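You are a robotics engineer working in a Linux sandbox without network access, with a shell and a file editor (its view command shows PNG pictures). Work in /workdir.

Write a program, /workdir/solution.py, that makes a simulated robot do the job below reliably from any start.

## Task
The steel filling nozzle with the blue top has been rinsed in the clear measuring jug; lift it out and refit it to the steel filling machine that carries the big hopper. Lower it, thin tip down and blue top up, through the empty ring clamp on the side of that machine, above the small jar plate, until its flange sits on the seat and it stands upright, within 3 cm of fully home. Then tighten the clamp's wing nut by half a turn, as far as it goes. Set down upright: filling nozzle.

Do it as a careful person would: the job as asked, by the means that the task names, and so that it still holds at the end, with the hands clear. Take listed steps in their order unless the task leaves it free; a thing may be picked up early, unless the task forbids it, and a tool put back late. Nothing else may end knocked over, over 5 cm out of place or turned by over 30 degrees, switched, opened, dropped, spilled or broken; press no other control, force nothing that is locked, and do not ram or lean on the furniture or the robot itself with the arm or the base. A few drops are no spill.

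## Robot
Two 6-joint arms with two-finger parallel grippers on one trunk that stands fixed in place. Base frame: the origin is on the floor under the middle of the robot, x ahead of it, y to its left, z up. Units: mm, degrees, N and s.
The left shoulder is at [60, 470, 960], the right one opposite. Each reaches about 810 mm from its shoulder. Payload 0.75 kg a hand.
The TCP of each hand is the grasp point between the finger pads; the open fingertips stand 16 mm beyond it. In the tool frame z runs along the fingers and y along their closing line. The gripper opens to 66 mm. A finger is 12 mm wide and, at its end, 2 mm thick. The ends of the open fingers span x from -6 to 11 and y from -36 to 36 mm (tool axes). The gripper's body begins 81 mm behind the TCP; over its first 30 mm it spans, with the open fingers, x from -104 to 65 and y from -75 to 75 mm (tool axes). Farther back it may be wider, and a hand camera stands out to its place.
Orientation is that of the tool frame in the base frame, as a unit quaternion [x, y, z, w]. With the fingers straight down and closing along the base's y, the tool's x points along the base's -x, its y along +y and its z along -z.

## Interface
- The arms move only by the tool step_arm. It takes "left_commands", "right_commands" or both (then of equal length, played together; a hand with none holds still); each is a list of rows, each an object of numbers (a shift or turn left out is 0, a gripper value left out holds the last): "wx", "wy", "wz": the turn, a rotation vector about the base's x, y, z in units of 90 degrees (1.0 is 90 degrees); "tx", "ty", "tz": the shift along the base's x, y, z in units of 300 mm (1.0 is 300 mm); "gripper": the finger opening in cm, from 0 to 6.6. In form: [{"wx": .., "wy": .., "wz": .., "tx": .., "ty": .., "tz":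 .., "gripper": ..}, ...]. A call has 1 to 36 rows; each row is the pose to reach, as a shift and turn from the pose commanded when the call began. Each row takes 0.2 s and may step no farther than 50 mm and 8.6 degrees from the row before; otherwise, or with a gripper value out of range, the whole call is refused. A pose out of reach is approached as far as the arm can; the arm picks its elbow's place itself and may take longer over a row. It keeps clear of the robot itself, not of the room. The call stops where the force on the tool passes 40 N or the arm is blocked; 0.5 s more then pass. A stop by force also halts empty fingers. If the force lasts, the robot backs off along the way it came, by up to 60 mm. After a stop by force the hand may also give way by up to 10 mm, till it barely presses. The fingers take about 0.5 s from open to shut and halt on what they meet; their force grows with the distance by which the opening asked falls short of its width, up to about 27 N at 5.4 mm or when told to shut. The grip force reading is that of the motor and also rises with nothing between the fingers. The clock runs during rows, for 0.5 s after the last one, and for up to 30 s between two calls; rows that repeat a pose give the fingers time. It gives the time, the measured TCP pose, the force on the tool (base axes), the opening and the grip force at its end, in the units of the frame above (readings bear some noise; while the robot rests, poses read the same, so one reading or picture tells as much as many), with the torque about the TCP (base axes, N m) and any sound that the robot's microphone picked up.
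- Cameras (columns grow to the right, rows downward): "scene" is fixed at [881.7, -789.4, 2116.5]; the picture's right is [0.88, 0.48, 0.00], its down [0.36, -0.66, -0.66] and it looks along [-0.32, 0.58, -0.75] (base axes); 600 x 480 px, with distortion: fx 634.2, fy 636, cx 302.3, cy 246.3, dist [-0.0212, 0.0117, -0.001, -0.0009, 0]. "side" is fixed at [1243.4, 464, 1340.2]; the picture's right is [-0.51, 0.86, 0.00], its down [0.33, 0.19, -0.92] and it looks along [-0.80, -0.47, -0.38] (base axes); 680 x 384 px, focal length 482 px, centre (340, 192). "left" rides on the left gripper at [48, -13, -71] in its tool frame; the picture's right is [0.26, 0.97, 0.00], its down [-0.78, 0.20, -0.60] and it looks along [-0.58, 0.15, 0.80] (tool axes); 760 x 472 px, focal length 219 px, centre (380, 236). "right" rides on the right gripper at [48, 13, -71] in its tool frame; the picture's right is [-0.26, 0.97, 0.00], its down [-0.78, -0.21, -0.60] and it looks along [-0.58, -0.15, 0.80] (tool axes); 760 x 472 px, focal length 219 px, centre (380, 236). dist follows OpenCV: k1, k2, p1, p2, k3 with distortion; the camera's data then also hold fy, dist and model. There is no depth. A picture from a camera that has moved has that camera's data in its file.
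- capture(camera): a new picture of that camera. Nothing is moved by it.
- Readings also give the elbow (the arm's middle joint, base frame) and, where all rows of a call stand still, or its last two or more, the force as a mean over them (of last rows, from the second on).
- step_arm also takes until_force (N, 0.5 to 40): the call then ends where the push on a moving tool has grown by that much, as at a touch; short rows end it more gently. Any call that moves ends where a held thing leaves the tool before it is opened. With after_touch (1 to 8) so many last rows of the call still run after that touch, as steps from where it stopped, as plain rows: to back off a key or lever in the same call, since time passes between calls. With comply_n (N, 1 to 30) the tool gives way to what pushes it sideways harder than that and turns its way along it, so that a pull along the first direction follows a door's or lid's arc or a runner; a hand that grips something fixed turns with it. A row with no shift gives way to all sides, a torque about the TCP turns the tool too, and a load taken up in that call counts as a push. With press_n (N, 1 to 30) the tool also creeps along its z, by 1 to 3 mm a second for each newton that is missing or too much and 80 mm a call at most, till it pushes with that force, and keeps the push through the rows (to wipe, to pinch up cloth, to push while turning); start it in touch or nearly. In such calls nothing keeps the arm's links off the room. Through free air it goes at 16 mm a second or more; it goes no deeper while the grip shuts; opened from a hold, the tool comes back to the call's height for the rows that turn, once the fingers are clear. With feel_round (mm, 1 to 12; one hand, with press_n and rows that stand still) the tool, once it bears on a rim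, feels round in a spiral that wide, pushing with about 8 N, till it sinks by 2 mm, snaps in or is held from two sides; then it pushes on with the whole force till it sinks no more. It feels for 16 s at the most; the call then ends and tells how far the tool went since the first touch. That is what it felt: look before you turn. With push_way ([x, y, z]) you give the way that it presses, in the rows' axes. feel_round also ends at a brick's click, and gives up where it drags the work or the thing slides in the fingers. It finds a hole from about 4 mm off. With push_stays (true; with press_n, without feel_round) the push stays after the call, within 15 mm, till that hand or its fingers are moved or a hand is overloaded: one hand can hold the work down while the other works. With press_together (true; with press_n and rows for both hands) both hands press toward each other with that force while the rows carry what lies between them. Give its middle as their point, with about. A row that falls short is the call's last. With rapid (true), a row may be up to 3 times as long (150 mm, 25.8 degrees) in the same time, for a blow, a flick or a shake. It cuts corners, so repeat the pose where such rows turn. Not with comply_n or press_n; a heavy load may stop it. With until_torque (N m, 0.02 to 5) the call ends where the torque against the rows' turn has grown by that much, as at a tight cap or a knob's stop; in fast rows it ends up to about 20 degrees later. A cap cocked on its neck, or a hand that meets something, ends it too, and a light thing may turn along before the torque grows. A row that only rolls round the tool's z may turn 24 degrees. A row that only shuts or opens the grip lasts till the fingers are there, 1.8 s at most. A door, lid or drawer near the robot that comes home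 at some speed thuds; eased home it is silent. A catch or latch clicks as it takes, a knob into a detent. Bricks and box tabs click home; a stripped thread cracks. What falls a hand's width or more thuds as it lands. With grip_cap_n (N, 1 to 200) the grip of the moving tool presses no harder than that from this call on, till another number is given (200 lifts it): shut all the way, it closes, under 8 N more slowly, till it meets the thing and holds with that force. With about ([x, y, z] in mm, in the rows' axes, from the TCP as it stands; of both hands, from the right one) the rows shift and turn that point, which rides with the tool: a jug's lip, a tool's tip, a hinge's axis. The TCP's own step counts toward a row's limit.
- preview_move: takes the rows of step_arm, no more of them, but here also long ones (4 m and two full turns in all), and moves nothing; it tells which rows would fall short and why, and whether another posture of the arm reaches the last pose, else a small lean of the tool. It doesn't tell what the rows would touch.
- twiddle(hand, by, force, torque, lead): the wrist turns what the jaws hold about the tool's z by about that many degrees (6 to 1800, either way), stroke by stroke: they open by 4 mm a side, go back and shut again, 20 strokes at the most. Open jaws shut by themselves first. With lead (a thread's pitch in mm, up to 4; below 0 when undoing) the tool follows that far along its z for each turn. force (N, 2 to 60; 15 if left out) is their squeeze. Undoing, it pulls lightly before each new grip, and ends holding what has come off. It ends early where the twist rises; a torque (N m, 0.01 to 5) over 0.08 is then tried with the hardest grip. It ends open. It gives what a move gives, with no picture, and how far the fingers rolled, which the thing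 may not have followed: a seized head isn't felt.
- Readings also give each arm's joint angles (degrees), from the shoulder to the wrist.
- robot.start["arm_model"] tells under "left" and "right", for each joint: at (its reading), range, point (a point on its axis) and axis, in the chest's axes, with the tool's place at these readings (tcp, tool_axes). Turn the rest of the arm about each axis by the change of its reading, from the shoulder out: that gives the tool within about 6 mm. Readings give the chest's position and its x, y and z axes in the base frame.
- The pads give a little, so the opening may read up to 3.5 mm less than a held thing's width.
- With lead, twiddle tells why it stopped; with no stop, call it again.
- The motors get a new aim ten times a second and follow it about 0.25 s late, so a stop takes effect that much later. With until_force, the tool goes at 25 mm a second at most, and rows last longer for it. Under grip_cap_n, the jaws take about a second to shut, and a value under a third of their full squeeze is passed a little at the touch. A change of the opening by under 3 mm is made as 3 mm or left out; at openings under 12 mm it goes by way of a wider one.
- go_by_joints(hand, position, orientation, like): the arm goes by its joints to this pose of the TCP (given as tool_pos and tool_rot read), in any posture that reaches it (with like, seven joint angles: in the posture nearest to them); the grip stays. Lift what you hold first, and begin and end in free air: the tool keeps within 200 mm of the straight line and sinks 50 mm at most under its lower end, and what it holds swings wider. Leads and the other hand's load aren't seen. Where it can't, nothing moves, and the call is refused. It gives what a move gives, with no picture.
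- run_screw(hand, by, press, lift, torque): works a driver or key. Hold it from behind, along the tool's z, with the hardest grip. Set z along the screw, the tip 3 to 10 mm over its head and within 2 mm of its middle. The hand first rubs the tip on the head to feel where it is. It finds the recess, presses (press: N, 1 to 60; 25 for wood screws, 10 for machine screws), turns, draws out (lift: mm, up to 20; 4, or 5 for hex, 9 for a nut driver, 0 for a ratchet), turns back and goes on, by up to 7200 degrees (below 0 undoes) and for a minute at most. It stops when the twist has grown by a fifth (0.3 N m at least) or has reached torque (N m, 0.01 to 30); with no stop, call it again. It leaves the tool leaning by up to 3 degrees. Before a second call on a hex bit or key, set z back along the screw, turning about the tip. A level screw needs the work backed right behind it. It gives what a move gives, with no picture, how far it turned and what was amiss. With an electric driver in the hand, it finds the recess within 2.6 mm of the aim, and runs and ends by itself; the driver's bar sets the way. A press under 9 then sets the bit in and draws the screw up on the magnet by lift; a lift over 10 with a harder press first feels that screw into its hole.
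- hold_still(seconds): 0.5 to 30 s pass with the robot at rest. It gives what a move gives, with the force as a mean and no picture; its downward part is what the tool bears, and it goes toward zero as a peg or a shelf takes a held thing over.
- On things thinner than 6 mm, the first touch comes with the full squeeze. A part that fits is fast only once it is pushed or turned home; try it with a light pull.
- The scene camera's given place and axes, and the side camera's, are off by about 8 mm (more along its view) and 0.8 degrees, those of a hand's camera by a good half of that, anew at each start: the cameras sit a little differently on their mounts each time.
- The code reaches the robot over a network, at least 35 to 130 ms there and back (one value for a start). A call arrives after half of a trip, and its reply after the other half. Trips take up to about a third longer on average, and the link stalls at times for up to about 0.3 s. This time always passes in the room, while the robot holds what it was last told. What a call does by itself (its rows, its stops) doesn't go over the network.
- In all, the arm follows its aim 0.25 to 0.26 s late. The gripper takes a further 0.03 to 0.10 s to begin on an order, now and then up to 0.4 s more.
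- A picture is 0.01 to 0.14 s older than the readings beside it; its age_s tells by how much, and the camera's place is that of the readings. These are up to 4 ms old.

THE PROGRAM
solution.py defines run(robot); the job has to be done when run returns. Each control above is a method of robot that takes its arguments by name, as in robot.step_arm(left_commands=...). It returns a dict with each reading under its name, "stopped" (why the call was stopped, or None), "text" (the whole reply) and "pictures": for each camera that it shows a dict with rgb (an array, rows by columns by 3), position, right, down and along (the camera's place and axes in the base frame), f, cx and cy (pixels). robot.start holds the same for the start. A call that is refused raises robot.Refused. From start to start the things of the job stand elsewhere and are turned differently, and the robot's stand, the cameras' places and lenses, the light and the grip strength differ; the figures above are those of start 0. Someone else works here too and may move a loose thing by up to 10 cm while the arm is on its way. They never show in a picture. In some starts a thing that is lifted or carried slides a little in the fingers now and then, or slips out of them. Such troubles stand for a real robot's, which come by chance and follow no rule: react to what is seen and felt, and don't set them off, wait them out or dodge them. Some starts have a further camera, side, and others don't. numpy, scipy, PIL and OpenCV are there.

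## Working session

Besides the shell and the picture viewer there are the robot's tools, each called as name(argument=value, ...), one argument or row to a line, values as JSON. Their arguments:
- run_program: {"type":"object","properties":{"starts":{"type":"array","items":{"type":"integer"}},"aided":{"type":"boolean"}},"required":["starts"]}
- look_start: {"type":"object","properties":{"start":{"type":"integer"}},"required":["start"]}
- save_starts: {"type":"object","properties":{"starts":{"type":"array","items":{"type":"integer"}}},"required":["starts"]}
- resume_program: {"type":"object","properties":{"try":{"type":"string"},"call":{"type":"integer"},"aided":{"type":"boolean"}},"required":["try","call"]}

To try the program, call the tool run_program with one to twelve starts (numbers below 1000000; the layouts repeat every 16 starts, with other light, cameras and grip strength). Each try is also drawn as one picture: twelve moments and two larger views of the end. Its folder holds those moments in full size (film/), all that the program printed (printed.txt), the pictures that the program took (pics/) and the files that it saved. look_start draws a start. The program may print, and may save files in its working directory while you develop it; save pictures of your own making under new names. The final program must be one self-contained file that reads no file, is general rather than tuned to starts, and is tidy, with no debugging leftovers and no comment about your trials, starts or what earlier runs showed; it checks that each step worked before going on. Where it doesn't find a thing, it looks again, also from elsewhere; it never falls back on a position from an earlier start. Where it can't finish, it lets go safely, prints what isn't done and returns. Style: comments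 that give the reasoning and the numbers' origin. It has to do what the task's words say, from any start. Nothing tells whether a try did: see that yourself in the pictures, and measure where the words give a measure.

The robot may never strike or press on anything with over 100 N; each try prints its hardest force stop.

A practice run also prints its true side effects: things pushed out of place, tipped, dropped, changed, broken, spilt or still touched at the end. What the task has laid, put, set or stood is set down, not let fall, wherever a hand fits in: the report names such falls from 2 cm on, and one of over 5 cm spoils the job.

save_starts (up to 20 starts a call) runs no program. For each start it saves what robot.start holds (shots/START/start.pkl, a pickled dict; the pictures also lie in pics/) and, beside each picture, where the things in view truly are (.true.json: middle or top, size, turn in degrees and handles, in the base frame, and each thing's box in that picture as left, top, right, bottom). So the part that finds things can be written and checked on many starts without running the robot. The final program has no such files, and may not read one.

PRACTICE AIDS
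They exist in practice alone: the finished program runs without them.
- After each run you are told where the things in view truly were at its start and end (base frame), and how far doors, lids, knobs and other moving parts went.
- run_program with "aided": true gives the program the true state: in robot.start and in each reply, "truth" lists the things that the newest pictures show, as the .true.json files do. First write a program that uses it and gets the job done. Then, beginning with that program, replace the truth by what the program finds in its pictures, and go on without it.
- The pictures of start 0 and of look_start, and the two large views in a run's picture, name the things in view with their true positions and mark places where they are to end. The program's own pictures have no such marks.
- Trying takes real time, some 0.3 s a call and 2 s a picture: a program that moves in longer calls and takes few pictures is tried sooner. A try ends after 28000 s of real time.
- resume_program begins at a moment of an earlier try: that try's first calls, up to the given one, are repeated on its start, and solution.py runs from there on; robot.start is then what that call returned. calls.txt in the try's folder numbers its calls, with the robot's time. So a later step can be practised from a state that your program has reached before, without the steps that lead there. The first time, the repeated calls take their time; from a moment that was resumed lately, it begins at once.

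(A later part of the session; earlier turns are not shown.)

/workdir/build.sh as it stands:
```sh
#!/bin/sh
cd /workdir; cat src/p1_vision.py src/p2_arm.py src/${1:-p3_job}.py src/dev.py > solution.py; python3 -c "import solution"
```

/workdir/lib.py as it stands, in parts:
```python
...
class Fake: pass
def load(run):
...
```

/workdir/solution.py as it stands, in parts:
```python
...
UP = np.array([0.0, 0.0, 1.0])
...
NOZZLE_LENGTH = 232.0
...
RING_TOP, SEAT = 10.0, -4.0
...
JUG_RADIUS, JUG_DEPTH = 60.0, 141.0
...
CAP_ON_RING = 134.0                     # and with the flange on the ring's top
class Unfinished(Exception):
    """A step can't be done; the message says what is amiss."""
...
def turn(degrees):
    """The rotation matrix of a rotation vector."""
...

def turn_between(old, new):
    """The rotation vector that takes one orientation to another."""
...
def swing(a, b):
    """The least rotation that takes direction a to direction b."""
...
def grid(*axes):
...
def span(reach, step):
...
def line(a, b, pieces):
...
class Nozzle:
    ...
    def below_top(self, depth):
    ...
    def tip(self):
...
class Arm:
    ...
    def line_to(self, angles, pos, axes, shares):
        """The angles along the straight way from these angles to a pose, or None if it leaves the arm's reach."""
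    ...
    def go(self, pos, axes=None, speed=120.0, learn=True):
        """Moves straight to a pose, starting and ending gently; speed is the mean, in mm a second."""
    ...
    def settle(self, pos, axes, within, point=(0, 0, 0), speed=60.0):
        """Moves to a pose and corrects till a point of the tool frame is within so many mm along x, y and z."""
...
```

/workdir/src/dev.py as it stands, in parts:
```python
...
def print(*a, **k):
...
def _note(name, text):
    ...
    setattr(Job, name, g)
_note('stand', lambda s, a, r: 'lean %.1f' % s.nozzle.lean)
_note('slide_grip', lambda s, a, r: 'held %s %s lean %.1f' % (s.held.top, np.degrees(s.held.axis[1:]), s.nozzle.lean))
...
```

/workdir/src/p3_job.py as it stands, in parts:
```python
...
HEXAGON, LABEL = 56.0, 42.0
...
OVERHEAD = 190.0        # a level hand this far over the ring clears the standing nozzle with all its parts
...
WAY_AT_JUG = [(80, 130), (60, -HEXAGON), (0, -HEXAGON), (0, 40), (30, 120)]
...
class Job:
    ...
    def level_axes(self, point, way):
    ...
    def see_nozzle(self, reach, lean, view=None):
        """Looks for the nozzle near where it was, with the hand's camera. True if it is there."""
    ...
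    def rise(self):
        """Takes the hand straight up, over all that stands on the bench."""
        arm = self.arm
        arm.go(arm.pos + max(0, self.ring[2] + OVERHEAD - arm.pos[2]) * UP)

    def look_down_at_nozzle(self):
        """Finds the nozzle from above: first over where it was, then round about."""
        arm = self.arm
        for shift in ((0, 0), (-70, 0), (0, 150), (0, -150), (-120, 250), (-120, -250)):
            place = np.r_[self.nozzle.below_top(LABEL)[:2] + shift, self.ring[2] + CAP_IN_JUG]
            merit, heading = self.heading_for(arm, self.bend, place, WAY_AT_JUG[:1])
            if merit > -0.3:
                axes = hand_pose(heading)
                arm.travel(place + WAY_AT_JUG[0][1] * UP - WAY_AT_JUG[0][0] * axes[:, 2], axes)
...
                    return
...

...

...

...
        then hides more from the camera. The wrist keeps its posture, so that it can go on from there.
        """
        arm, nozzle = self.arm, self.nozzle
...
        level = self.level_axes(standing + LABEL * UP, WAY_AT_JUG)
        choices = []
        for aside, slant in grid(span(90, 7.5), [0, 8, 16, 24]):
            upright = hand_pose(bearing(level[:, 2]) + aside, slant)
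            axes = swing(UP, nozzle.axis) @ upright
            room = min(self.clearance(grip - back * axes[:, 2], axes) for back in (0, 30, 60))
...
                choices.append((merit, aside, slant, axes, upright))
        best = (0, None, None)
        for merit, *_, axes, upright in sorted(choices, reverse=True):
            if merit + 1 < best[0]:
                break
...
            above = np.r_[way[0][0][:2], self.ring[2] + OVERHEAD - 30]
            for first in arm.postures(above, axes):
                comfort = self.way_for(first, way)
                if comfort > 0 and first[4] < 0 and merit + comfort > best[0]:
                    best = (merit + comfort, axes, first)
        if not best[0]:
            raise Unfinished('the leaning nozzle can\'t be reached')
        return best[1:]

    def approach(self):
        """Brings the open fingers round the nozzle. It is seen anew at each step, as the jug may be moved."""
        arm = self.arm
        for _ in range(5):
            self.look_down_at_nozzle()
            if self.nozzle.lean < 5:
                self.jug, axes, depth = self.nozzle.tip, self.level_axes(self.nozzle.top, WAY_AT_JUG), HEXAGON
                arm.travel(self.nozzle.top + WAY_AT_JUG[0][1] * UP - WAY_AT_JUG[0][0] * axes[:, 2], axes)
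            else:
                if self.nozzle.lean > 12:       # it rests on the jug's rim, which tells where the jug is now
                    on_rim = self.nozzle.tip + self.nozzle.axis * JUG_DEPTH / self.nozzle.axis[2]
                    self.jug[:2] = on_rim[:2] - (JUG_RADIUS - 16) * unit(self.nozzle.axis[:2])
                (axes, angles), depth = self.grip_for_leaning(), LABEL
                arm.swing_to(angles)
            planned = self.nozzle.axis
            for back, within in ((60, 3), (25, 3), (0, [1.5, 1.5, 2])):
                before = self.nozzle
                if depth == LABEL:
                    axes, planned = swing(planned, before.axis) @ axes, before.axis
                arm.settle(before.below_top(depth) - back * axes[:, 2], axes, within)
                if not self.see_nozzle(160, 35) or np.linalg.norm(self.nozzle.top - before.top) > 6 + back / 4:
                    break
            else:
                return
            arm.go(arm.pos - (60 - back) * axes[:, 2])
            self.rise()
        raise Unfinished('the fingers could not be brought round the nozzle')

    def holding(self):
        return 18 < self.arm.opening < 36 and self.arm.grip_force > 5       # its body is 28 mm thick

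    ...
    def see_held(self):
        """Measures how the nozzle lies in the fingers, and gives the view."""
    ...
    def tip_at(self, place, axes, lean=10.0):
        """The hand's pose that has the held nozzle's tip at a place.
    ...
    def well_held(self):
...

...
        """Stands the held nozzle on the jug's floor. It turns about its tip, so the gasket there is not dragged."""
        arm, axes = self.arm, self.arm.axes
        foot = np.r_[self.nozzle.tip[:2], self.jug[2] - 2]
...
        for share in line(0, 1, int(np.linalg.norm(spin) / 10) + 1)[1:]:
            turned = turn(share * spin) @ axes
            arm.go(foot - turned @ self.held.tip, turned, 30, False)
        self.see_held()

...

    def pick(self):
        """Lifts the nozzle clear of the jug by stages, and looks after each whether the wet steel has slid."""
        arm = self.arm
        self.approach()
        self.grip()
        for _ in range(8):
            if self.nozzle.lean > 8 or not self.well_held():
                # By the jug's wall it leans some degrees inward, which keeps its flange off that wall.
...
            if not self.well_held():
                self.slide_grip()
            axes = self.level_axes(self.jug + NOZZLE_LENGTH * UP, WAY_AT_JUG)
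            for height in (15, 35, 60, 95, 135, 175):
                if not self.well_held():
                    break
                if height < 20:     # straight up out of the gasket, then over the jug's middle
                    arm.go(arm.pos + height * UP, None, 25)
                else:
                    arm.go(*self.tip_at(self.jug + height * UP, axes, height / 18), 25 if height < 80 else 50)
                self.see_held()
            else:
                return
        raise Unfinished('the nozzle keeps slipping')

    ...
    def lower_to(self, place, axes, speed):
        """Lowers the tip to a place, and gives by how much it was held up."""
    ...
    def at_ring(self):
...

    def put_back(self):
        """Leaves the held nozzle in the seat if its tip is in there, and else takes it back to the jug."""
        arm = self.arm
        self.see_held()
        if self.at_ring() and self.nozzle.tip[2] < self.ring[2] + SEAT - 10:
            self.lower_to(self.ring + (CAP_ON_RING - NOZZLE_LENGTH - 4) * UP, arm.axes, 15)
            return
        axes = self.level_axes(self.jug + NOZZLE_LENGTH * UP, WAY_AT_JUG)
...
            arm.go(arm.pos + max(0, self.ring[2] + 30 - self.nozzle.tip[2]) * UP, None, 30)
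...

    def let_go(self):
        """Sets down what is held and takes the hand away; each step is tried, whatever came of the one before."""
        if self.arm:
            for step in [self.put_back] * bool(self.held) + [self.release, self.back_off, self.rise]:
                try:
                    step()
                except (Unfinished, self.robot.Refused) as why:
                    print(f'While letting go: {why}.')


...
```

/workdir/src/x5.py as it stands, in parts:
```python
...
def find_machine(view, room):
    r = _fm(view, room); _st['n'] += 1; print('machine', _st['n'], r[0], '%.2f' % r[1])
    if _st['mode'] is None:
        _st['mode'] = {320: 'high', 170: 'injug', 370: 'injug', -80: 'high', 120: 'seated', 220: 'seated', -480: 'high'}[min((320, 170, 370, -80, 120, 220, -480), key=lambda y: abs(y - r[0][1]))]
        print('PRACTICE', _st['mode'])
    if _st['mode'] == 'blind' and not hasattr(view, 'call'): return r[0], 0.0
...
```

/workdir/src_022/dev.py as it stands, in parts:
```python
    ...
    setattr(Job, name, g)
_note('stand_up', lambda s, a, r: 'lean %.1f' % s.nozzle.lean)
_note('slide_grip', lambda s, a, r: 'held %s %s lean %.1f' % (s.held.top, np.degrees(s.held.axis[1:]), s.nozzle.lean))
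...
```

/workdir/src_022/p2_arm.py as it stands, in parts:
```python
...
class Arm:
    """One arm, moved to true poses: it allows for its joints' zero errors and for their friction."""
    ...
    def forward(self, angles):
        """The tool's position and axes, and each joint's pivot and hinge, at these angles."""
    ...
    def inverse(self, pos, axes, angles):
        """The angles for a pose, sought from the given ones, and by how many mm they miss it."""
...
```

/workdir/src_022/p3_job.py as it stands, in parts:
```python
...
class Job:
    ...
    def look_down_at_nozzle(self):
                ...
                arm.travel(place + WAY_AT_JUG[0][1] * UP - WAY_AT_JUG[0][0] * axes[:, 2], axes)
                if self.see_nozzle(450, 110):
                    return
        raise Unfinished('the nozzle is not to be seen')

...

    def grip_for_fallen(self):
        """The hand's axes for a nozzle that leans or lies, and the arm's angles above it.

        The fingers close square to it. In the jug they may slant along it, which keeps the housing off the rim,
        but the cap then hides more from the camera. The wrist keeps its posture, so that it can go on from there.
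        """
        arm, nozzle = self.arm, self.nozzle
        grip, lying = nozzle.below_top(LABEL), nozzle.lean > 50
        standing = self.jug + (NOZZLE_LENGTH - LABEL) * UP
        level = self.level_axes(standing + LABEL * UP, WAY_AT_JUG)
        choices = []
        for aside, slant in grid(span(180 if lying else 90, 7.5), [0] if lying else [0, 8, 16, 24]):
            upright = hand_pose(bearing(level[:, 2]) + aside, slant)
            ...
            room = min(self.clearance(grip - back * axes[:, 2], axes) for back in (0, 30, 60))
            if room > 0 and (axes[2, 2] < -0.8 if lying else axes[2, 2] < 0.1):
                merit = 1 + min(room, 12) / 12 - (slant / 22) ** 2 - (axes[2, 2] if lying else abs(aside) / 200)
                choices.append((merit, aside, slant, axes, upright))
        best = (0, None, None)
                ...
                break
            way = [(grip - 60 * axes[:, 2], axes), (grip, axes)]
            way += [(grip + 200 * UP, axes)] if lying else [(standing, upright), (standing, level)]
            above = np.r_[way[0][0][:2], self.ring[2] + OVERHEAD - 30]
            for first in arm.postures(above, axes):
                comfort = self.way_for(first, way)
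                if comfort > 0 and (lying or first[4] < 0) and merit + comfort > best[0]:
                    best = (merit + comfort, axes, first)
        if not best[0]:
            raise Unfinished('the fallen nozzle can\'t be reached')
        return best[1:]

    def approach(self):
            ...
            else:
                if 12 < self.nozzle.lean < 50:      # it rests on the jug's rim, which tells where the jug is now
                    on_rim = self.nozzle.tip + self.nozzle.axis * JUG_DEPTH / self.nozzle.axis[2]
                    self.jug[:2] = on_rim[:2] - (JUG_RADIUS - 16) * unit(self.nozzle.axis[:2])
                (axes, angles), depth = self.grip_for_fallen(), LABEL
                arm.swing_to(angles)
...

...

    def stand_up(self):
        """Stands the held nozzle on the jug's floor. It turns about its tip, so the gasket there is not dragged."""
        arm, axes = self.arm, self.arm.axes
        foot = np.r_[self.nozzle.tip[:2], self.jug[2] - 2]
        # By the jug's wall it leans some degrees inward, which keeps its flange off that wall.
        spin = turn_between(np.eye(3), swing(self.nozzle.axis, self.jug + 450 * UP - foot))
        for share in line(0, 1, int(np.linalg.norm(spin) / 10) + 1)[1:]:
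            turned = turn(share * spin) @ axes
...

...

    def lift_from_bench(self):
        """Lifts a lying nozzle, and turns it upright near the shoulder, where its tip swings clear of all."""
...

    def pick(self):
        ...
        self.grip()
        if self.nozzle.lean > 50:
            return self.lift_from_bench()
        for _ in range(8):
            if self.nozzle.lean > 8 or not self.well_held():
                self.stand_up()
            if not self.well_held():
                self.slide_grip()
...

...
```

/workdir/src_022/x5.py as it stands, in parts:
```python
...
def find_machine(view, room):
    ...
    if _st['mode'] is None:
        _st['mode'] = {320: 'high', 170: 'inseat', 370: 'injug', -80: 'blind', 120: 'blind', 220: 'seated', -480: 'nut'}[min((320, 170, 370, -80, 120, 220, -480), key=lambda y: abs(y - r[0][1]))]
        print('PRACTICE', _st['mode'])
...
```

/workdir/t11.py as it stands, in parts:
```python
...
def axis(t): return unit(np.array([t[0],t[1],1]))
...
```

```bash
cd /workdir && cp -r src src_022 && python3 - <<'E'
p='src/p3_job.py'; s=open(p).read()
def rep(a,b):
    global s
    assert s.count(a)==1,(s.count(a),a); s=s.replace(a,b)
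rep('''                if self.see_nozzle(450, 110):
                    return
        raise Unfinished('the nozzle is not to be seen')''','''                if self.see_nozzle(350, 65) and self.nozzle.lean < 45:
                    return
        raise Unfinished('the nozzle is not to be seen standing or leaning in the jug')''')
rep('''    def grip_for_fallen(self):
        """The hand's axes for a nozzle that leans or lies, and the arm's angles above it.

        The fingers close square to it. In the jug they may slant along it, which keeps the housing off the rim,
        but the cap then hides more from the camera. The wrist keeps its posture, so that it can go on from there.
        """
        arm, nozzle = self.arm, self.nozzle
        grip, lying = nozzle.below_top(LABEL), nozzle.lean > 50
        standing = self.jug + (NOZZLE_LENGTH - LABEL) * UP
''','''    def grip_for_leaning(self):
        """The hand's axes for a nozzle that leans in the jug, and the arm's angles above it.

        The fingers close square to it. They may slant along it, which keeps the housing off the rim, but the cap
        then hides more from the camera. The wrist keeps its posture, so that it can go on from there.
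        """
        arm, nozzle = self.arm, self.nozzle
        grip, standing = nozzle.below_top(LABEL), self.jug + (NOZZLE_LENGTH - LABEL) * UP
''')
rep("grid(span(180 if lying else 90, 7.5), [0] if lying else [0, 8, 16, 24])","grid(span(90, 7.5), [0, 8, 16, 24])")
rep('''            if room > 0 and (axes[2, 2] < -0.8 if lying else axes[2, 2] < 0.1):
                merit = 1 + min(room, 12) / 12 - (slant / 22) ** 2 - (axes[2, 2] if lying else abs(aside) / 200)
''','''            if room > 0 and axes[2, 2] < 0.1:       # with the fingers raised, the wrist would come near the bench
                merit = 1 + min(room, 12) / 12 - (slant / 22) ** 2 - abs(aside) / 200
''')
rep('''            way = [(grip - 60 * axes[:, 2], axes), (grip, axes)]
            way += [(grip + 200 * UP, axes)] if lying else [(standing, upright), (standing, level)]
''','''            way = [(grip - 60 * axes[:, 2], axes), (grip, axes), (standing, upright), (standing, level)]
''')
rep("if comfort > 0 and (lying or first[4] < 0) and","if comfort > 0 and first[4] < 0 and")
rep("the fallen nozzle can\\'t be reached","the leaning nozzle can\\'t be reached")
rep("self.grip_for_fallen()","self.grip_for_leaning()")
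rep("if 12 < self.nozzle.lean < 50:      #","if self.nozzle.lean > 12:       #")
i=s.index("    def lift_from_bench(self):"); j=s.index("    def pick(self):"); s=s[:i]+s[j:]
rep('''        if self.nozzle.lean > 50:
            return self.lift_from_bench()
''','')
rep('''    def stand_up(self):
        """Stands the held nozzle on the jug's floor. It turns about its tip, so the gasket there is not dragged."""
        arm, axes = self.arm, self.arm.axes
        foot = np.r_[self.nozzle.tip[:2], self.jug[2] - 2]
        # By the jug's wall it leans some degrees inward, which keeps its flange off that wall.
        spin = turn_between(np.eye(3), swing(self.nozzle.axis, self.jug + 450 * UP - foot))
''','''    def stand(self, axis):
        """Stands the held nozzle on the jug's floor. It turns about its tip, so the gasket there is not dragged."""
        arm, axes = self.arm, self.arm.axes
        foot = np.r_[self.nozzle.tip[:2], self.jug[2] - 2]
        spin = turn_between(np.eye(3), swing(self.nozzle.axis, axis))
''')
rep('''                self.stand_up()
            if not self.well_held():''','''                # By the jug's wall it leans some degrees inward, which keeps its flange off that wall.
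                self.stand(self.jug + 450 * UP - self.nozzle.tip)
            if not self.well_held():''')
i=s.index("    def put_back(self):"); j=s.index("    def let_go(self):")
s=s[:i]+'''    def put_back(self):
        """Leaves the held nozzle in the seat if its tip is in there, and else takes it back to the jug."""
        arm = self.arm
        self.see_held()
        if self.at_ring() and self.nozzle.tip[2] < self.ring[2] + SEAT - 10:
            self.lower_to(self.ring + (CAP_ON_RING - NOZZLE_LENGTH - 4) * UP, arm.axes, 15)
            return
        axes = self.level_axes(self.jug + NOZZLE_LENGTH * UP, WAY_AT_JUG)
        if np.linalg.norm((self.nozzle.tip - self.jug)[:2]) > JUG_RADIUS:
            arm.go(arm.pos + max(0, self.ring[2] + 30 - self.nozzle.tip[2]) * UP, None, 30)
            arm.go(*self.tip_at(self.jug + 180 * UP, axes), 60)
            self.lower_to(self.jug + 110 * UP, axes, 50)
        # Left standing free, it could topple and upset the jug. So its flange is laid against the near wall:
        # with the tip 18 mm off the middle, that takes a lean of 7 degrees.
        self.lower_to(self.jug + 12 * UP - 18 * axes[:, 2], axes, 40)
        self.stand(UP - np.tan(np.radians(7)) * axes[:, 2])

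'''+s[j:]
open(p,'w').write(s)
p='src/dev.py'; s=open(p).read()
rep("_note('stand_up',","_note('stand',")
open(p,'w').write(s)
p='src/x5.py'; s=open(p).read()
rep("{320: 'high', 170: 'inseat', 370: 'injug', -80: 'blind', 120: 'blind', 220: 'seated', -480: 'nut'}","{320: 'high', 170: 'injug', 370: 'injug', -80: 'high', 120: 'seated', 220: 'seated', -480: 'high'}")
open(p,'w').write(s)
E
./build.sh && cat src/x5.py >> solution.py && python3 -c "import solution"
```

```text
(no output)
```

run_program(
  starts=[0,2,4,3,14],
  aided=true,
)

```text
start 0: the program ran to its end; ended at 76 s after 46 calls; force stops 0; side effects: none; picture: runs/023_start0/film.png
truly, at the start (base frame, mm): wide filling nozzle middle [475.0, 53.0, 968.0], turned -90.0 degrees; nozzle holder top [750.0, 320.0, 918.0], turned -90.0 degrees; clamp wing nut middle [724.0, 272.0, 1023.0], turned to 180.0 degrees (shut 0.0, open 180.0); lotion jug middle [475.0, 38.0, 920.0], turned -90.0 degrees
truly, at the end (base frame, mm): wide filling nozzle middle [443.0, 54.0, 967.0], turned -92.0 degrees; nozzle holder top [750.0, 320.0, 918.0], turned -90.0 degrees; clamp wing nut middle [724.0, 272.0, 1023.0], turned to 180.0 degrees (shut 0.0, open 180.0); lotion jug middle [475.0, 38.0, 920.0], turned -90.0 degrees
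truly, parts that move: clamp wing nut turns from 0 (shut) to 180 (open) degrees: 180 at the start, 180 to 180 on the way, 180 at the end; nozzle clamp turns from 0 (shut) to 40 (open) degrees: 0 at the start, 0 to 0 on the way, 0 at the end; rear clamp half turns from 0 (shut) to 40 (open) degrees: 0 at the start, 0 to 0 on the way, 0 at the end; fill button slides from 0 (shut) to 3 (open) mm: -0 at the start, -0 to -0 on the way, -0 at the end; dose dial turns from 0 (shut) to 120 (open) degrees: 120 at the start, 120 to 120 on the way, 120 at the end; seals drawer slides from 0 (shut) to 340 (open) mm: 0 at the start, 0 to 0 on the way, 0 at the end
#1 machine 1 [ 758.1  321.4 1033.2] 0.88
#1 PRACTICE high
#1 nozzle_in [ 482.6   52.8 1094.2]
#16 slid [-20.4   0.5  -1.2] 0.7 deg tip [472.7  49.3 846.6]
#28 slid [-3.4  0.1 -5.5] 2.7 deg tip [ 686.6  317.9 1054.2]
#38 slid [-4.7 -0.  -7.7] 3.0 deg tip [474.5  48.1 947.4]
#42 stand from #40 lean 7.7
#46 Not done: the nozzle is not refitted and the wing nut is not tightened (PRACTICE failure).
#46 calls 46 real 81 s

start 2: the program ran to its end; ended at 66 s after 48 calls; force stops 0; side effects: none; picture: runs/023_start2/film.png
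truly, at the start (base frame, mm): wide filling nozzle middle [382.0, 170.0, 968.0], turned -90.0 degrees; nozzle holder top [700.0, 370.0, 918.0], turned -90.0 degrees; clamp wing nut middle [674.0, 322.0, 1023.0], turned to 180.0 degrees (shut 0.0, open 180.0); lotion jug middle [382.0, 155.0, 920.0], turned -90.0 degrees; nozzle clamp middle [683.0, 360.0, 1024.0], turned to 0.0 degrees (shut 0.0, open 40.0); fill button middle [625.0, 530.0, 951.0], slid to -0.0 (shut 0.0, open 3.0); check scale tare button middle [579.0, -610.0, 867.0], slid to -0.0 (shut 0.0, open 2.0); rear clamp half middle [717.0, 360.0, 1024.0], turned to 0.0 degrees (shut 0.0, open 40.0); jar puck middle [630.0, -375.0, 892.0], turned -87.0 degrees
truly, at the end (base frame, mm): wide filling nozzle middle [362.0, 173.0, 958.0], turned -112.0 degrees; nozzle holder top [700.0, 370.0, 918.0], turned -90.0 degrees; clamp wing nut middle [674.0, 322.0, 1023.0], turned to 180.0 degrees (shut 0.0, open 180.0); lotion jug middle [381.0, 155.0, 920.0], turned -90.0 degrees; check scale tare button middle [579.0, -610.0, 867.0], slid to -0.0 (shut 0.0, open 2.0); jar puck middle [630.0, -375.0, 892.0], turned -87.0 degrees
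truly, parts that move: clamp wing nut turns from 0 (shut) to 180 (open) degrees: 180 at the start, 180 to 180 on the way, 180 at the end; nozzle clamp turns from 0 (shut) to 40 (open) degrees: 0 at the start, 0 to 0 on the way, 0 at the end; fill button slides from 0 (shut) to 3 (open) mm: -0 at the start, -0 to -0 on the way, -0 at the end; check scale tare button slides from 0 (shut) to 2 (open) mm: -0 at the start, -0 to -0 on the way, -0 at the end; rear clamp half turns from 0 (shut) to 40 (open) degrees: 0 at the start, 0 to 0 on the way, 0 at the end; dose dial turns from 0 (shut) to 120 (open) degrees: 120 at the start, 120 to 120 on the way, 120 at the end; seals drawer slides from 0 (shut) to 340 (open) mm: 0 at the start, 0 to 0 on the way, 0 at the end
#1 machine 1 [ 700.4  369.9 1013.7] 0.66
#1 PRACTICE injug
#1 nozzle_in [ 386.2  169.  1074.7]
#14 slid [2.1 1.4 2.4] 0.1 deg tip [385.4 167.9 848.5]
#18 slid [-31.7  -0.4   0.7] 0.1 deg tip [385.2 169.7 849.2]
#20 stand from #18 lean 0.6
#23 stopped ['stopped in row 8 (left hand): the held thing left the tool; the commanded pose is now the ']
#26 slid [ 2.2  1.5 -6.4] 2.2 deg tip [384.4 168.2 849.5]
#26 slide_grip from #20 held [43.3  0.3 -4.6] [ 0.6 -1.2] lean 2.1
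#28 slid [-17.5  -0.4 -13.8] 1.6 deg tip [363.9 169.5 849.1]
#30 stand from #28 lean 1.5
#34 slid [ 1.4  2.1 -3.5] 5.3 deg tip [381.9 161.1 849.8]
#34 slide_grip from #30 held [ 38.9  -0.3 -21.3] [-0.1 -3.6] lean 4.3
#44 stand from #42 lean 7.7
#48 Not done: the nozzle is not refitted and the wing nut is not tightened (PRACTICE failure).
#48 calls 48 real 82 s

start 4: the program ran to its end; ended at 72 s after 46 calls; force stops 0; side effects: none; picture: runs/023_start4/film.png
truly, at the start (base frame, mm): wide filling nozzle middle [375.0, -198.0, 968.0], turned -90.0 degrees; nozzle holder top [650.0, -80.0, 918.0], turned -90.0 degrees; clamp wing nut middle [624.0, -128.0, 1023.0], turned to 180.0 degrees (shut 0.0, open 180.0); lotion jug middle [375.0, -213.0, 920.0], turned -90.0 degrees; filler power switch middle [575.0, 340.0, 955.0], turned to 90.0 degrees (shut 0.0, open 90.0); nozzle clamp middle [633.0, -90.0, 1024.0], turned to 0.0 degrees (shut 0.0, open 40.0); rear clamp half middle [667.0, -90.0, 1024.0], turned to 0.0 degrees (shut 0.0, open 40.0); dose dial middle [575.0, 210.0, 955.0], turned to 120.0 degrees (shut 0.0, open 120.0); fill button middle [575.0, 80.0, 951.0], slid to -0.0 (shut 0.0, open 3.0); open cream jar middle [545.0, -390.0, 868.0], turned -40.0 degrees; seals drawer middle [402.0, -270.0, 738.0], slid to 0.0 (shut 0.0, open 340.0)
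truly, at the end (base frame, mm): wide filling nozzle middle [344.0, -199.0, 971.0], turned -88.0 degrees; nozzle holder top [650.0, -80.0, 918.0], turned -90.0 degrees; clamp wing nut middle [624.0, -128.0, 1023.0], turned to 180.0 degrees (shut 0.0, open 180.0); lotion jug middle [375.0, -213.0, 920.0], turned -90.0 degrees; filler power switch middle [575.0, 340.0, 955.0], turned to 90.0 degrees (shut 0.0, open 90.0); dose dial middle [575.0, 210.0, 955.0], turned to 120.0 degrees (shut 0.0, open 120.0); nozzle clamp middle [633.0, -90.0, 1024.0], turned to 0.0 degrees (shut 0.0, open 40.0)
truly, parts that move: clamp wing nut turns from 0 (shut) to 180 (open) degrees: 180 at the start, 180 to 180 on the way, 180 at the end; filler power switch turns from 0 (shut) to 90 (open) degrees: 90 at the start, 90 to 90 on the way, 90 at the end; nozzle clamp turns from 0 (shut) to 40 (open) degrees: 0 at the start, 0 to 0 on the way, 0 at the end; rear clamp half turns from 0 (shut) to 40 (open) degrees: 0 at the start, 0 to 0 on the way, 0 at the end; dose dial turns from 0 (shut) to 120 (open) degrees: 120 at the start, 120 to 120 on the way, 120 at the end; fill button slides from 0 (shut) to 3 (open) mm: -0 at the start, -0 to -0 on the way, -0 at the end; seals drawer slides from 0 (shut) to 340 (open) mm: 0 at the start, 0 to 0 on the way, 0 at the end; filler piston slides from 0 (shut) to 40 (open) mm: -0 at the start, -0 to -0 on the way, -0 at the end
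#1 machine 1 [ 650.8  -73.9 1026.9] 0.85
#1 PRACTICE high
#1 nozzle_in [ 376.3 -192.2 1087.9]
#42 stand from #40 lean 6.6
#46 Not done: the nozzle is not refitted and the wing nut is not tightened (PRACTICE failure).
#46 calls 46 real 74 s

start 3: the program ran to its end; ended at 108 s after 72 calls; force stops 0; side effects: none; picture: runs/023_start3/film.png
truly, at the start (base frame, mm): wide filling nozzle middle [314.0, -80.0, 968.0], turned -90.0 degrees; nozzle holder top [650.0, 120.0, 918.0], turned -90.0 degrees; clamp wing nut middle [624.0, 72.0, 1023.0], turned to 180.0 degrees (shut 0.0, open 180.0); jar cap middle [545.0, -475.0, 886.0], turned -50.0 degrees; fill button middle [575.0, 280.0, 951.0], slid to -0.0 (shut 0.0, open 3.0); nozzle clamp middle [633.0, 110.0, 1024.0], turned to 0.0 degrees (shut 0.0, open 40.0); jar cap middle [555.0, -390.0, 886.0], turned -90.0 degrees; lotion jug middle [314.0, -95.0, 920.0], turned -90.0 degrees; filled cream jar middle [545.0, -475.0, 868.0], turned -50.0 degrees; filled cream jar middle [555.0, -390.0, 868.0], turned -90.0 degrees; rear clamp half middle [667.0, 110.0, 1024.0], turned to 0.0 degrees (shut 0.0, open 40.0); dose dial middle [575.0, 410.0, 955.0], turned to 120.0 degrees (shut 0.0, open 120.0); jar puck middle [580.0, -625.0, 892.0], turned -87.0 degrees; open cream jar middle [560.0, -275.0, 868.0], turned -15.0 degrees
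truly, at the end (base frame, mm): wide filling nozzle middle [649.0, 119.0, 1044.0], turned -89.0 degrees; nozzle holder top [650.0, 120.0, 918.0], turned -90.0 degrees; clamp wing nut middle [624.0, 72.0, 1023.0], turned to -0.0 degrees (shut 0.0, open 180.0); nozzle clamp middle [633.0, 110.0, 1024.0], turned to 0.0 degrees (shut 0.0, open 40.0); rear clamp half middle [667.0, 110.0, 1024.0], turned to 0.0 degrees (shut 0.0, open 40.0); lotion jug middle [314.0, -95.0, 920.0], turned -90.0 degrees; fill button middle [575.0, 280.0, 951.0], slid to -0.0 (shut 0.0, open 3.0); jar cap middle [545.0, -475.0, 886.0], turned -50.0 degrees; open cream jar middle [545.0, -190.0, 868.0], turned -40.0 degrees; jar cap middle [555.0, -390.0, 886.0], turned -90.0 degrees; filled cream jar middle [545.0, -475.0, 868.0], turned -50.0 degrees; purge cup middle [750.0, 10.0, 876.0], turned -90.0 degrees; dose dial middle [575.0, 410.0, 955.0], turned to 120.0 degrees (shut 0.0, open 120.0); filled cream jar middle [555.0, -390.0, 868.0], turned -90.0 degrees; hopper lid middle [750.0, 275.0, 1282.0], turned -90.0 degrees; jar puck middle [580.0, -625.0, 892.0], turned -87.0 degrees
truly, parts that move: clamp wing nut turns from 0 (shut) to 180 (open) degrees: 180 at the start, -0 to 180 on the way, -0 at the end; fill button slides from 0 (shut) to 3 (open) mm: -0 at the start, -0 to -0 on the way, -0 at the end; nozzle clamp turns from 0 (shut) to 40 (open) degrees: 0 at the start, 0 to 0.7 on the way, 0 at the end; rear clamp half turns from 0 (shut) to 40 (open) degrees: 0 at the start, 0 to 0.7 on the way, 0 at the end; dose dial turns from 0 (shut) to 120 (open) degrees: 120 at the start, 120 to 120 on the way, 120 at the end; filler piston slides from 0 (shut) to 40 (open)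 mm: -0 at the start, -0 to -0 on the way, -0 at the end; seals drawer slides from 0 (shut) to 340 (open) mm: 0 at the start, 0 to 0 on the way, 0 at the end
#1 machine 1 [ 670.1  124.6 1027.6] 0.70
#1 PRACTICE seated
#1 nozzle_in [ 332.3  -75.9 1088.6]
#15 slid [2.1 3.5 1.6] 0.9 deg tip [306.7 -78.5 851.8]
#48 seated view 1 [ 643.4  121.3 1158.1] 0.80
#51 seated view 2 [ 644.   122.4 1157.6] 0.79
#54 seated view 3 [ 644.5  122.3 1158.6] 0.85
#67 stroke from #54 (180, np.True_)
#69 seated view 4 [ 642.1  121.8 1161.1] 0.65
#72 While letting go: a pose is out of the arm's reach.
#72 Not done: the nozzle was seated, but the clamp is not known to be tight on it (a pose is out of the arm's reach).
#72 calls 72 real 92 s

start 14: the program ran to its end; ended at 71 s after 46 calls; force stops 0; side effects: none; picture: runs/023_start14/film.png
truly, at the start (base frame, mm): wide filling nozzle middle [375.0, -622.0, 968.0], turned -90.0 degrees; nozzle holder top [650.0, -480.0, 918.0], turned -90.0 degrees; clamp wing nut middle [624.0, -528.0, 1023.0], turned to 180.0 degrees (shut 0.0, open 180.0); lotion jug middle [375.0, -637.0, 920.0], turned -90.0 degrees; nozzle clamp middle [633.0, -490.0, 1024.0], turned to 0.0 degrees (shut 0.0, open 40.0); fill button middle [575.0, -320.0, 951.0], slid to -0.0 (shut 0.0, open 3.0); rear clamp half middle [667.0, -490.0, 1024.0], turned to 0.0 degrees (shut 0.0, open 40.0); dose dial middle [575.0, -190.0, 955.0], turned to 120.0 degrees (shut 0.0, open 120.0)
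truly, at the end (base frame, mm): wide filling nozzle middle [346.0, -631.0, 971.0], turned -87.0 degrees; nozzle holder top [650.0, -480.0, 918.0], turned -90.0 degrees; clamp wing nut middle [624.0, -528.0, 1023.0], turned to 180.0 degrees (shut 0.0, open 180.0); lotion jug middle [375.0, -637.0, 920.0], turned -90.0 degrees; nozzle clamp middle [633.0, -490.0, 1024.0], turned to 0.0 degrees (shut 0.0, open 40.0)
truly, parts that move: clamp wing nut turns from 0 (shut) to 180 (open) degrees: 180 at the start, 180 to 180 on the way, 180 at the end; nozzle clamp turns from 0 (shut) to 40 (open) degrees: 0 at the start, 0 to 0 on the way, 0 at the end; fill button slides from 0 (shut) to 3 (open) mm: -0 at the start, -0 to -0 on the way, -0 at the end; rear clamp half turns from 0 (shut) to 40 (open) degrees: 0 at the start, 0 to 0 on the way, 0 at the end; dose dial turns from 0 (shut) to 120 (open) degrees: 120 at the start, 120 to 120 on the way, 120 at the end; filler piston slides from 0 (shut) to 40 (open) mm: -0 at the start, -0 to -0 on the way, -0 at the end
#1 machine 1 [ 639.5 -491.9 1023.8] 0.70
#1 PRACTICE high
#1 nozzle_in [ 365.9 -634.  1084.8]
#38 slid [-0.6  0.4 -2.9] 2.2 deg tip [ 376.8 -623.8  963. ]
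#42 stand from #40 lean 7.1
#46 Not done: the nozzle is not refitted and the wing nut is not tightened (PRACTICE failure).
#46 calls 46 real 72 s
```

```bash
cd /workdir
tail -26 runs/023_start3/dev.txt | cut -c1-190; python3 - <<'E'
from lib import *
for run in ('023_start3','019_start1','019_start14','019_start7','019_start4','019_start2'):
    d=load(run); r=Fake(); r.start=d['start']
    side=[kw['camera'] for n,kw,_ in d['log'] if n=='capture'][-1]
    a=Arm(r,side,np.eye(3))
    v=d['views'][-1]; q=v['angles']; p,R=a.forward(q)[:2]
    print(run,side,q,a.limits[3:].tolist() if run=='023_start3' else '')
    for dz in (30,60,90,120): print('   ',dz,a.inverse(p+dz*UP,R,q))
E
```

```text
seated view 3 [ 644.5  122.3 1158.6] 0.85
  #55 swing left [ 56.5  25.7  78.6  90.  -55.7  11.9] [ 519.    75.1 1093.8] F[-10  17  -3] w66.1/0
  #56 fingers (40,) [ 519.2   74.6 1093.6] F[-8 12 -1] w40.0/0
  #57 t80 go [ 559.1   74.3 1026.7] err [ 0.3 -0.1 -3.1] [-0.1  0.4 -0.2] dq [-0.1  0.1  0.2  0.1  0.4  0.2] -+--++ F[-12  17   1] w40.0/0
  #58 t82 go [ 576.9   74.4 1024.2] err [ 0.2  0.6 -1.3] [-0.2  0.1  0.1] dq [-0.   0.   0.1  0.1  0.   0.3] -+-++- F[-15  17   2] w40.0/0
  #59 t83 go [ 597.7   74.3 1021.3] err [-0.9 -0.2 -1.1] [-0.2  0.1  0.1] dq [ 0.1  0.   0.1  0.1 -0.2  0.3] -+-++- F[-17  17   1] w40.0/0
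  #60 fingers (0,) [ 598.3   73.6 1024.3] F[-13  14   2] w6.7/27
  #61 t88 go [ 598.4   74.3 1021.2] err [0.6 0.3 1.4] [ 0.5 -0.5 -0.1] dq [-0.1  0.  -0.  -0.6 -0.1 -0.1] -++-+- F[ 0 -2  7] w5.9/27
  #62 t92 go [ 598.4   74.3 1021.2] err [1.2 2.3 1.3] [-0.7 -0.1  0.7] dq [-0.1  0.1 -0.3  0.4 -0.5  0.4] -+-+-- F[-18  20   2] w5.9/27
  #63 t95 go [ 598.4   74.3 1021.2] err [1.6 3.1 2.7] [ 0.4 -0.7  0.7] dq [-0.1  0.1 -0.2 -0.4 -0.8 -0.1] +++-+- F[-6  5  6] w6.7/26
  #64 t96 go [ 598.3   74.3 1021.2] err [0.9 3.7 3.4] [-2.   0.1  0.7] dq [-0.2 -0.5  0.2  0.4 -0.1  1.5] +-+++- F[ 16 -15  -6] w7.9/27
  #65 t98 go [ 599.2   78.  1024.6] err [-0.1  0.2  0. ] [-0.1  0.1  0. ] dq [-0.  -0.1  0.   0.2  0.1 -0. ] +-+++- F[ 9 -7 -7] w7.9/26
  #66 fingers (44,) [ 598.6   77.7 1024.5] F[ 8 -7 -6] w43.9/0
  #67 t101 go [ 564.    74.4 1026.1] err [-0.5 -1.   0.1] [ 0.4 -0.  -0.1] dq [ 0.1  0.  -0.1  0.1 -0.  -0.5] +-+--+ F[ 16 -19  -4] w43.9/0
stroke from #54 (180, np.True_)
  #68 t103 go [ 518.5   73.4 1096.1] err [-0.   0.9 -1.1] [ 0.1  0.4 -0.1] dq [-0.1 -0.2  0.3  0.3  0.3 -0.2] +-++-- F[ 14 -18  -1] w43.9/0
      truth [649.0, 119.0, 1044.0] tilt 0 [928.0, 1160.0] [('clamp ', -0.0), ('nozzle', 0.0), ('lotion', [314.0, -95.0, 920.0])]
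  #69 look derr [ 0.2  0.   0.  -0.1  0.   0.   0.2 -0.  -0. ]
     nozzle [ 642.1  121.8 1161.1] [ 2.8 -0.3] 0.65 lean range 5
seated view 4 [ 642.1  121.8 1161.1] 0.65
  #70 fingers (44,) [ 517.1   73.1 1095.3] F[ 12 -17  -2] w43.9/0
  #71 fingers (66,) [ 516.5   74.4 1095.2] F[  8 -12  -3] w65.9/0
  #72 t108 go [ 437.4   74.4 1106.9] err [0.6 0.  0.8] [-0.3  0.2 -0.1] dq [-0.1 -0.1 -0.1  0.2  0.3 -0. ] +-++-+ F[ 11 -18  -2] w65.9/0
While letting go: a pose is out of the arm's reach.
Not done: the nozzle was seated, but the clamp is not known to be tight on it (a pose is out of the arm's reach).
calls 72 real 92 s
023_start3 left [  57.    25.8   79.8   89.5  -55.7 -160.3] [[-175.0, 175.0], [-105.0, 126.0], [-175.0, 175.0]]
    30 (array([  57. ,   24.4,   76.2,   92.9,  -55.8, -166.4]), np.float64(0.00604075597938325))
    60 (array([  57. ,   23.5,   71.8,   96.4,  -56.3, -172.7]), np.float64(0.00018711442555132795))
    90 (array([  57. ,   23.2,   66.6,  100. ,  -57.1, -175. ]), np.float64(15.132913333242161))
    120 (array([  57. ,   23.6,   60.2,  103.7,  -58.3, -175. ]), np.float64(39.225489664725536))
019_start1 left [ 47.1  25.4  79.5  86.6 -46.9  20.6] 
    30 (array([ 47.1,  24.1,  75.8,  91.3, -46.8,  13.7]), np.float64(0.0077281027864814665))
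    60 (array([ 47.1,  23.3,  71.3,  96.2, -47.2,   6.5]), np.float64(0.00021489698002077524))
    90 (array([ 47.1,  23.1,  65.9, 101.3, -48. ,  -1. ]), np.float64(0.0014363650926924132))
    120 (array([ 47.1,  23.6,  59.4, 106.5, -49.5,  -8.8]), np.float64(0.012431100598177557))
019_start14 right [-12.9 -10.1 127.6 -35.3 -23.  114.3] 
    30 (array([-12.9, -12.7, 123.9, -46.3, -18.2, 126. ]), np.float64(0.001248337076983228))
    60 (array([-12.9, -14.5, 119.6, -63.4, -14.6, 143.8]), np.float64(0.0223897748404615))
    90 (array([-12.9, -15.8, 114.9, -87. , -13.1, 168. ]), np.float64(0.010796533454503432))
    120 (array([ -12.9,  -16.4,  109.8, -110.4,  -14. ,  175. ]), np.float64(60.023681189922684))
019_start7 left [  27.3   15.3   95.5   67.4  -29.1 -143.6] 
    30 (array([  27.3,   13.5,   92.1,   76.6,  -27.5, -154.1]), np.float64(0.02975667516313677))
    60 (array([  27.3,   12.3,   88. ,   86.9,  -26.7, -165.7]), np.float64(0.0012372935698819459))
    90 (array([  27.3,   11.5,   83.3,   97.7,  -27. , -175. ]), np.float64(9.802273571723685))
    120 (array([  27.3,   11.3,   77.9,  108.2,  -28.2, -175. ]), np.float64(51.06907271994016))
019_start4 right [ 51.   18.7  89.7  85.2 -50.7  11. ] 
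    30 (array([ 51. ,  17.1,  86.1,  89.5, -50.5,   4.4]), np.float64(0.00598364948356702))
    60 (array([ 51. ,  16.1,  81.9,  93.8, -50.6,  -2.5]), np.float64(0.0001304851830473137))
    90 (array([ 51. ,  15.5,  76.9,  98.3, -51.2,  -9.6]), np.float64(0.0007657371276890909))
    120 (array([ 51. ,  15.6,  71.1, 102.7, -52.3, -16.8]), np.float64(0.004464203187729876))
019_start2 left [  25.2    4.4  111.4   57.2  -29.5 -133.1] 
    30 (array([  25.2,    2.2,  108. ,   66.4,  -26.8, -143.6]), np.float64(0.03968334741646817))
    60 (array([  25.2,    0.5,  104.1,   77.4,  -25.1, -155.8]), np.float64(0.0024886233929697216))
    90 (array([  25.2,   -0.6,   99.6,   89.6,  -24.4, -169.2]), np.float64(0.03982621081089102))
    120 (array([  25.2,   -1.2,   94.6,  101.8,  -25. , -175. ]), np.float64(26.453330310444954))
```

```bash
cd /workdir && python3 - <<'E'
p='src/p3_job.py'; s=open(p).read()
def rep(a,b):
    global s
    assert s.count(a)==1,(s.count(a),a); s=s.replace(a,b)
rep('''        """Takes the hand straight up, over all that stands on the bench."""
        arm = self.arm
        arm.go(arm.pos + max(0, self.ring[2] + OVERHEAD - arm.pos[2]) * UP)
''','''        """Takes the hand straight up, over all that stands on the bench; it rolls if the wrist would run out."""
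        arm = self.arm
        pos = arm.pos + max(0, self.ring[2] + OVERHEAD - arm.pos[2]) * UP
        rolled = [arm.axes @ turn([0, 0, roll]) for roll in (0, -50, 50)]
        arm.go(pos, next((axes for axes in rolled if arm.line_to(arm.angles, pos, axes, line(0, 1, 10))), None))
''')
rep("        return 18 < self.arm.opening < 36 and self.arm.grip_force > 5       # its body is 28 mm thick",
    "        # Its body is 28 mm thick; deep in the fingers, which form a V, that reads up to 10 mm less.\n        return 12 < self.arm.opening < 36 and self.arm.grip_force > 5")
open(p,'w').write(s)
E
cat > src/x6.py <<'E'

# practice only: take the nozzle deep in the fingers, as after several slips; blind the first check after the nut
_app = Job.approach
def _app2(s):
    _app(s); arm = s.arm
    arm.settle(s.nozzle.below_top(40) + 24 * arm.axes[:, 2], arm.axes, 2); s.see_nozzle(60, 35)
Job.approach = _app2
_ins = Job.insert
def _ins2(s): print('insert with held', s.held.top, np.degrees(s.held.axis[1:]), 'w', s.arm.opening); _ins(s)
Job.insert = _ins2
_tig = Job.tighten; _k = []
def _tig2(s):
    global find_nozzle
    f = find_nozzle
    def find_nozzle(*a, **k):
        n = f(*a, **k); _k.append(1); print('check view', len(_k), '%.2f' % n.seen)
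        if len(_k) < 2: n.seen = 0
        return n
    _tig(s)
Job.tighten = _tig2
E
./build.sh && cat src/x6.py >> solution.py && python3 -c "import solution"
```

```text
(no output)
```

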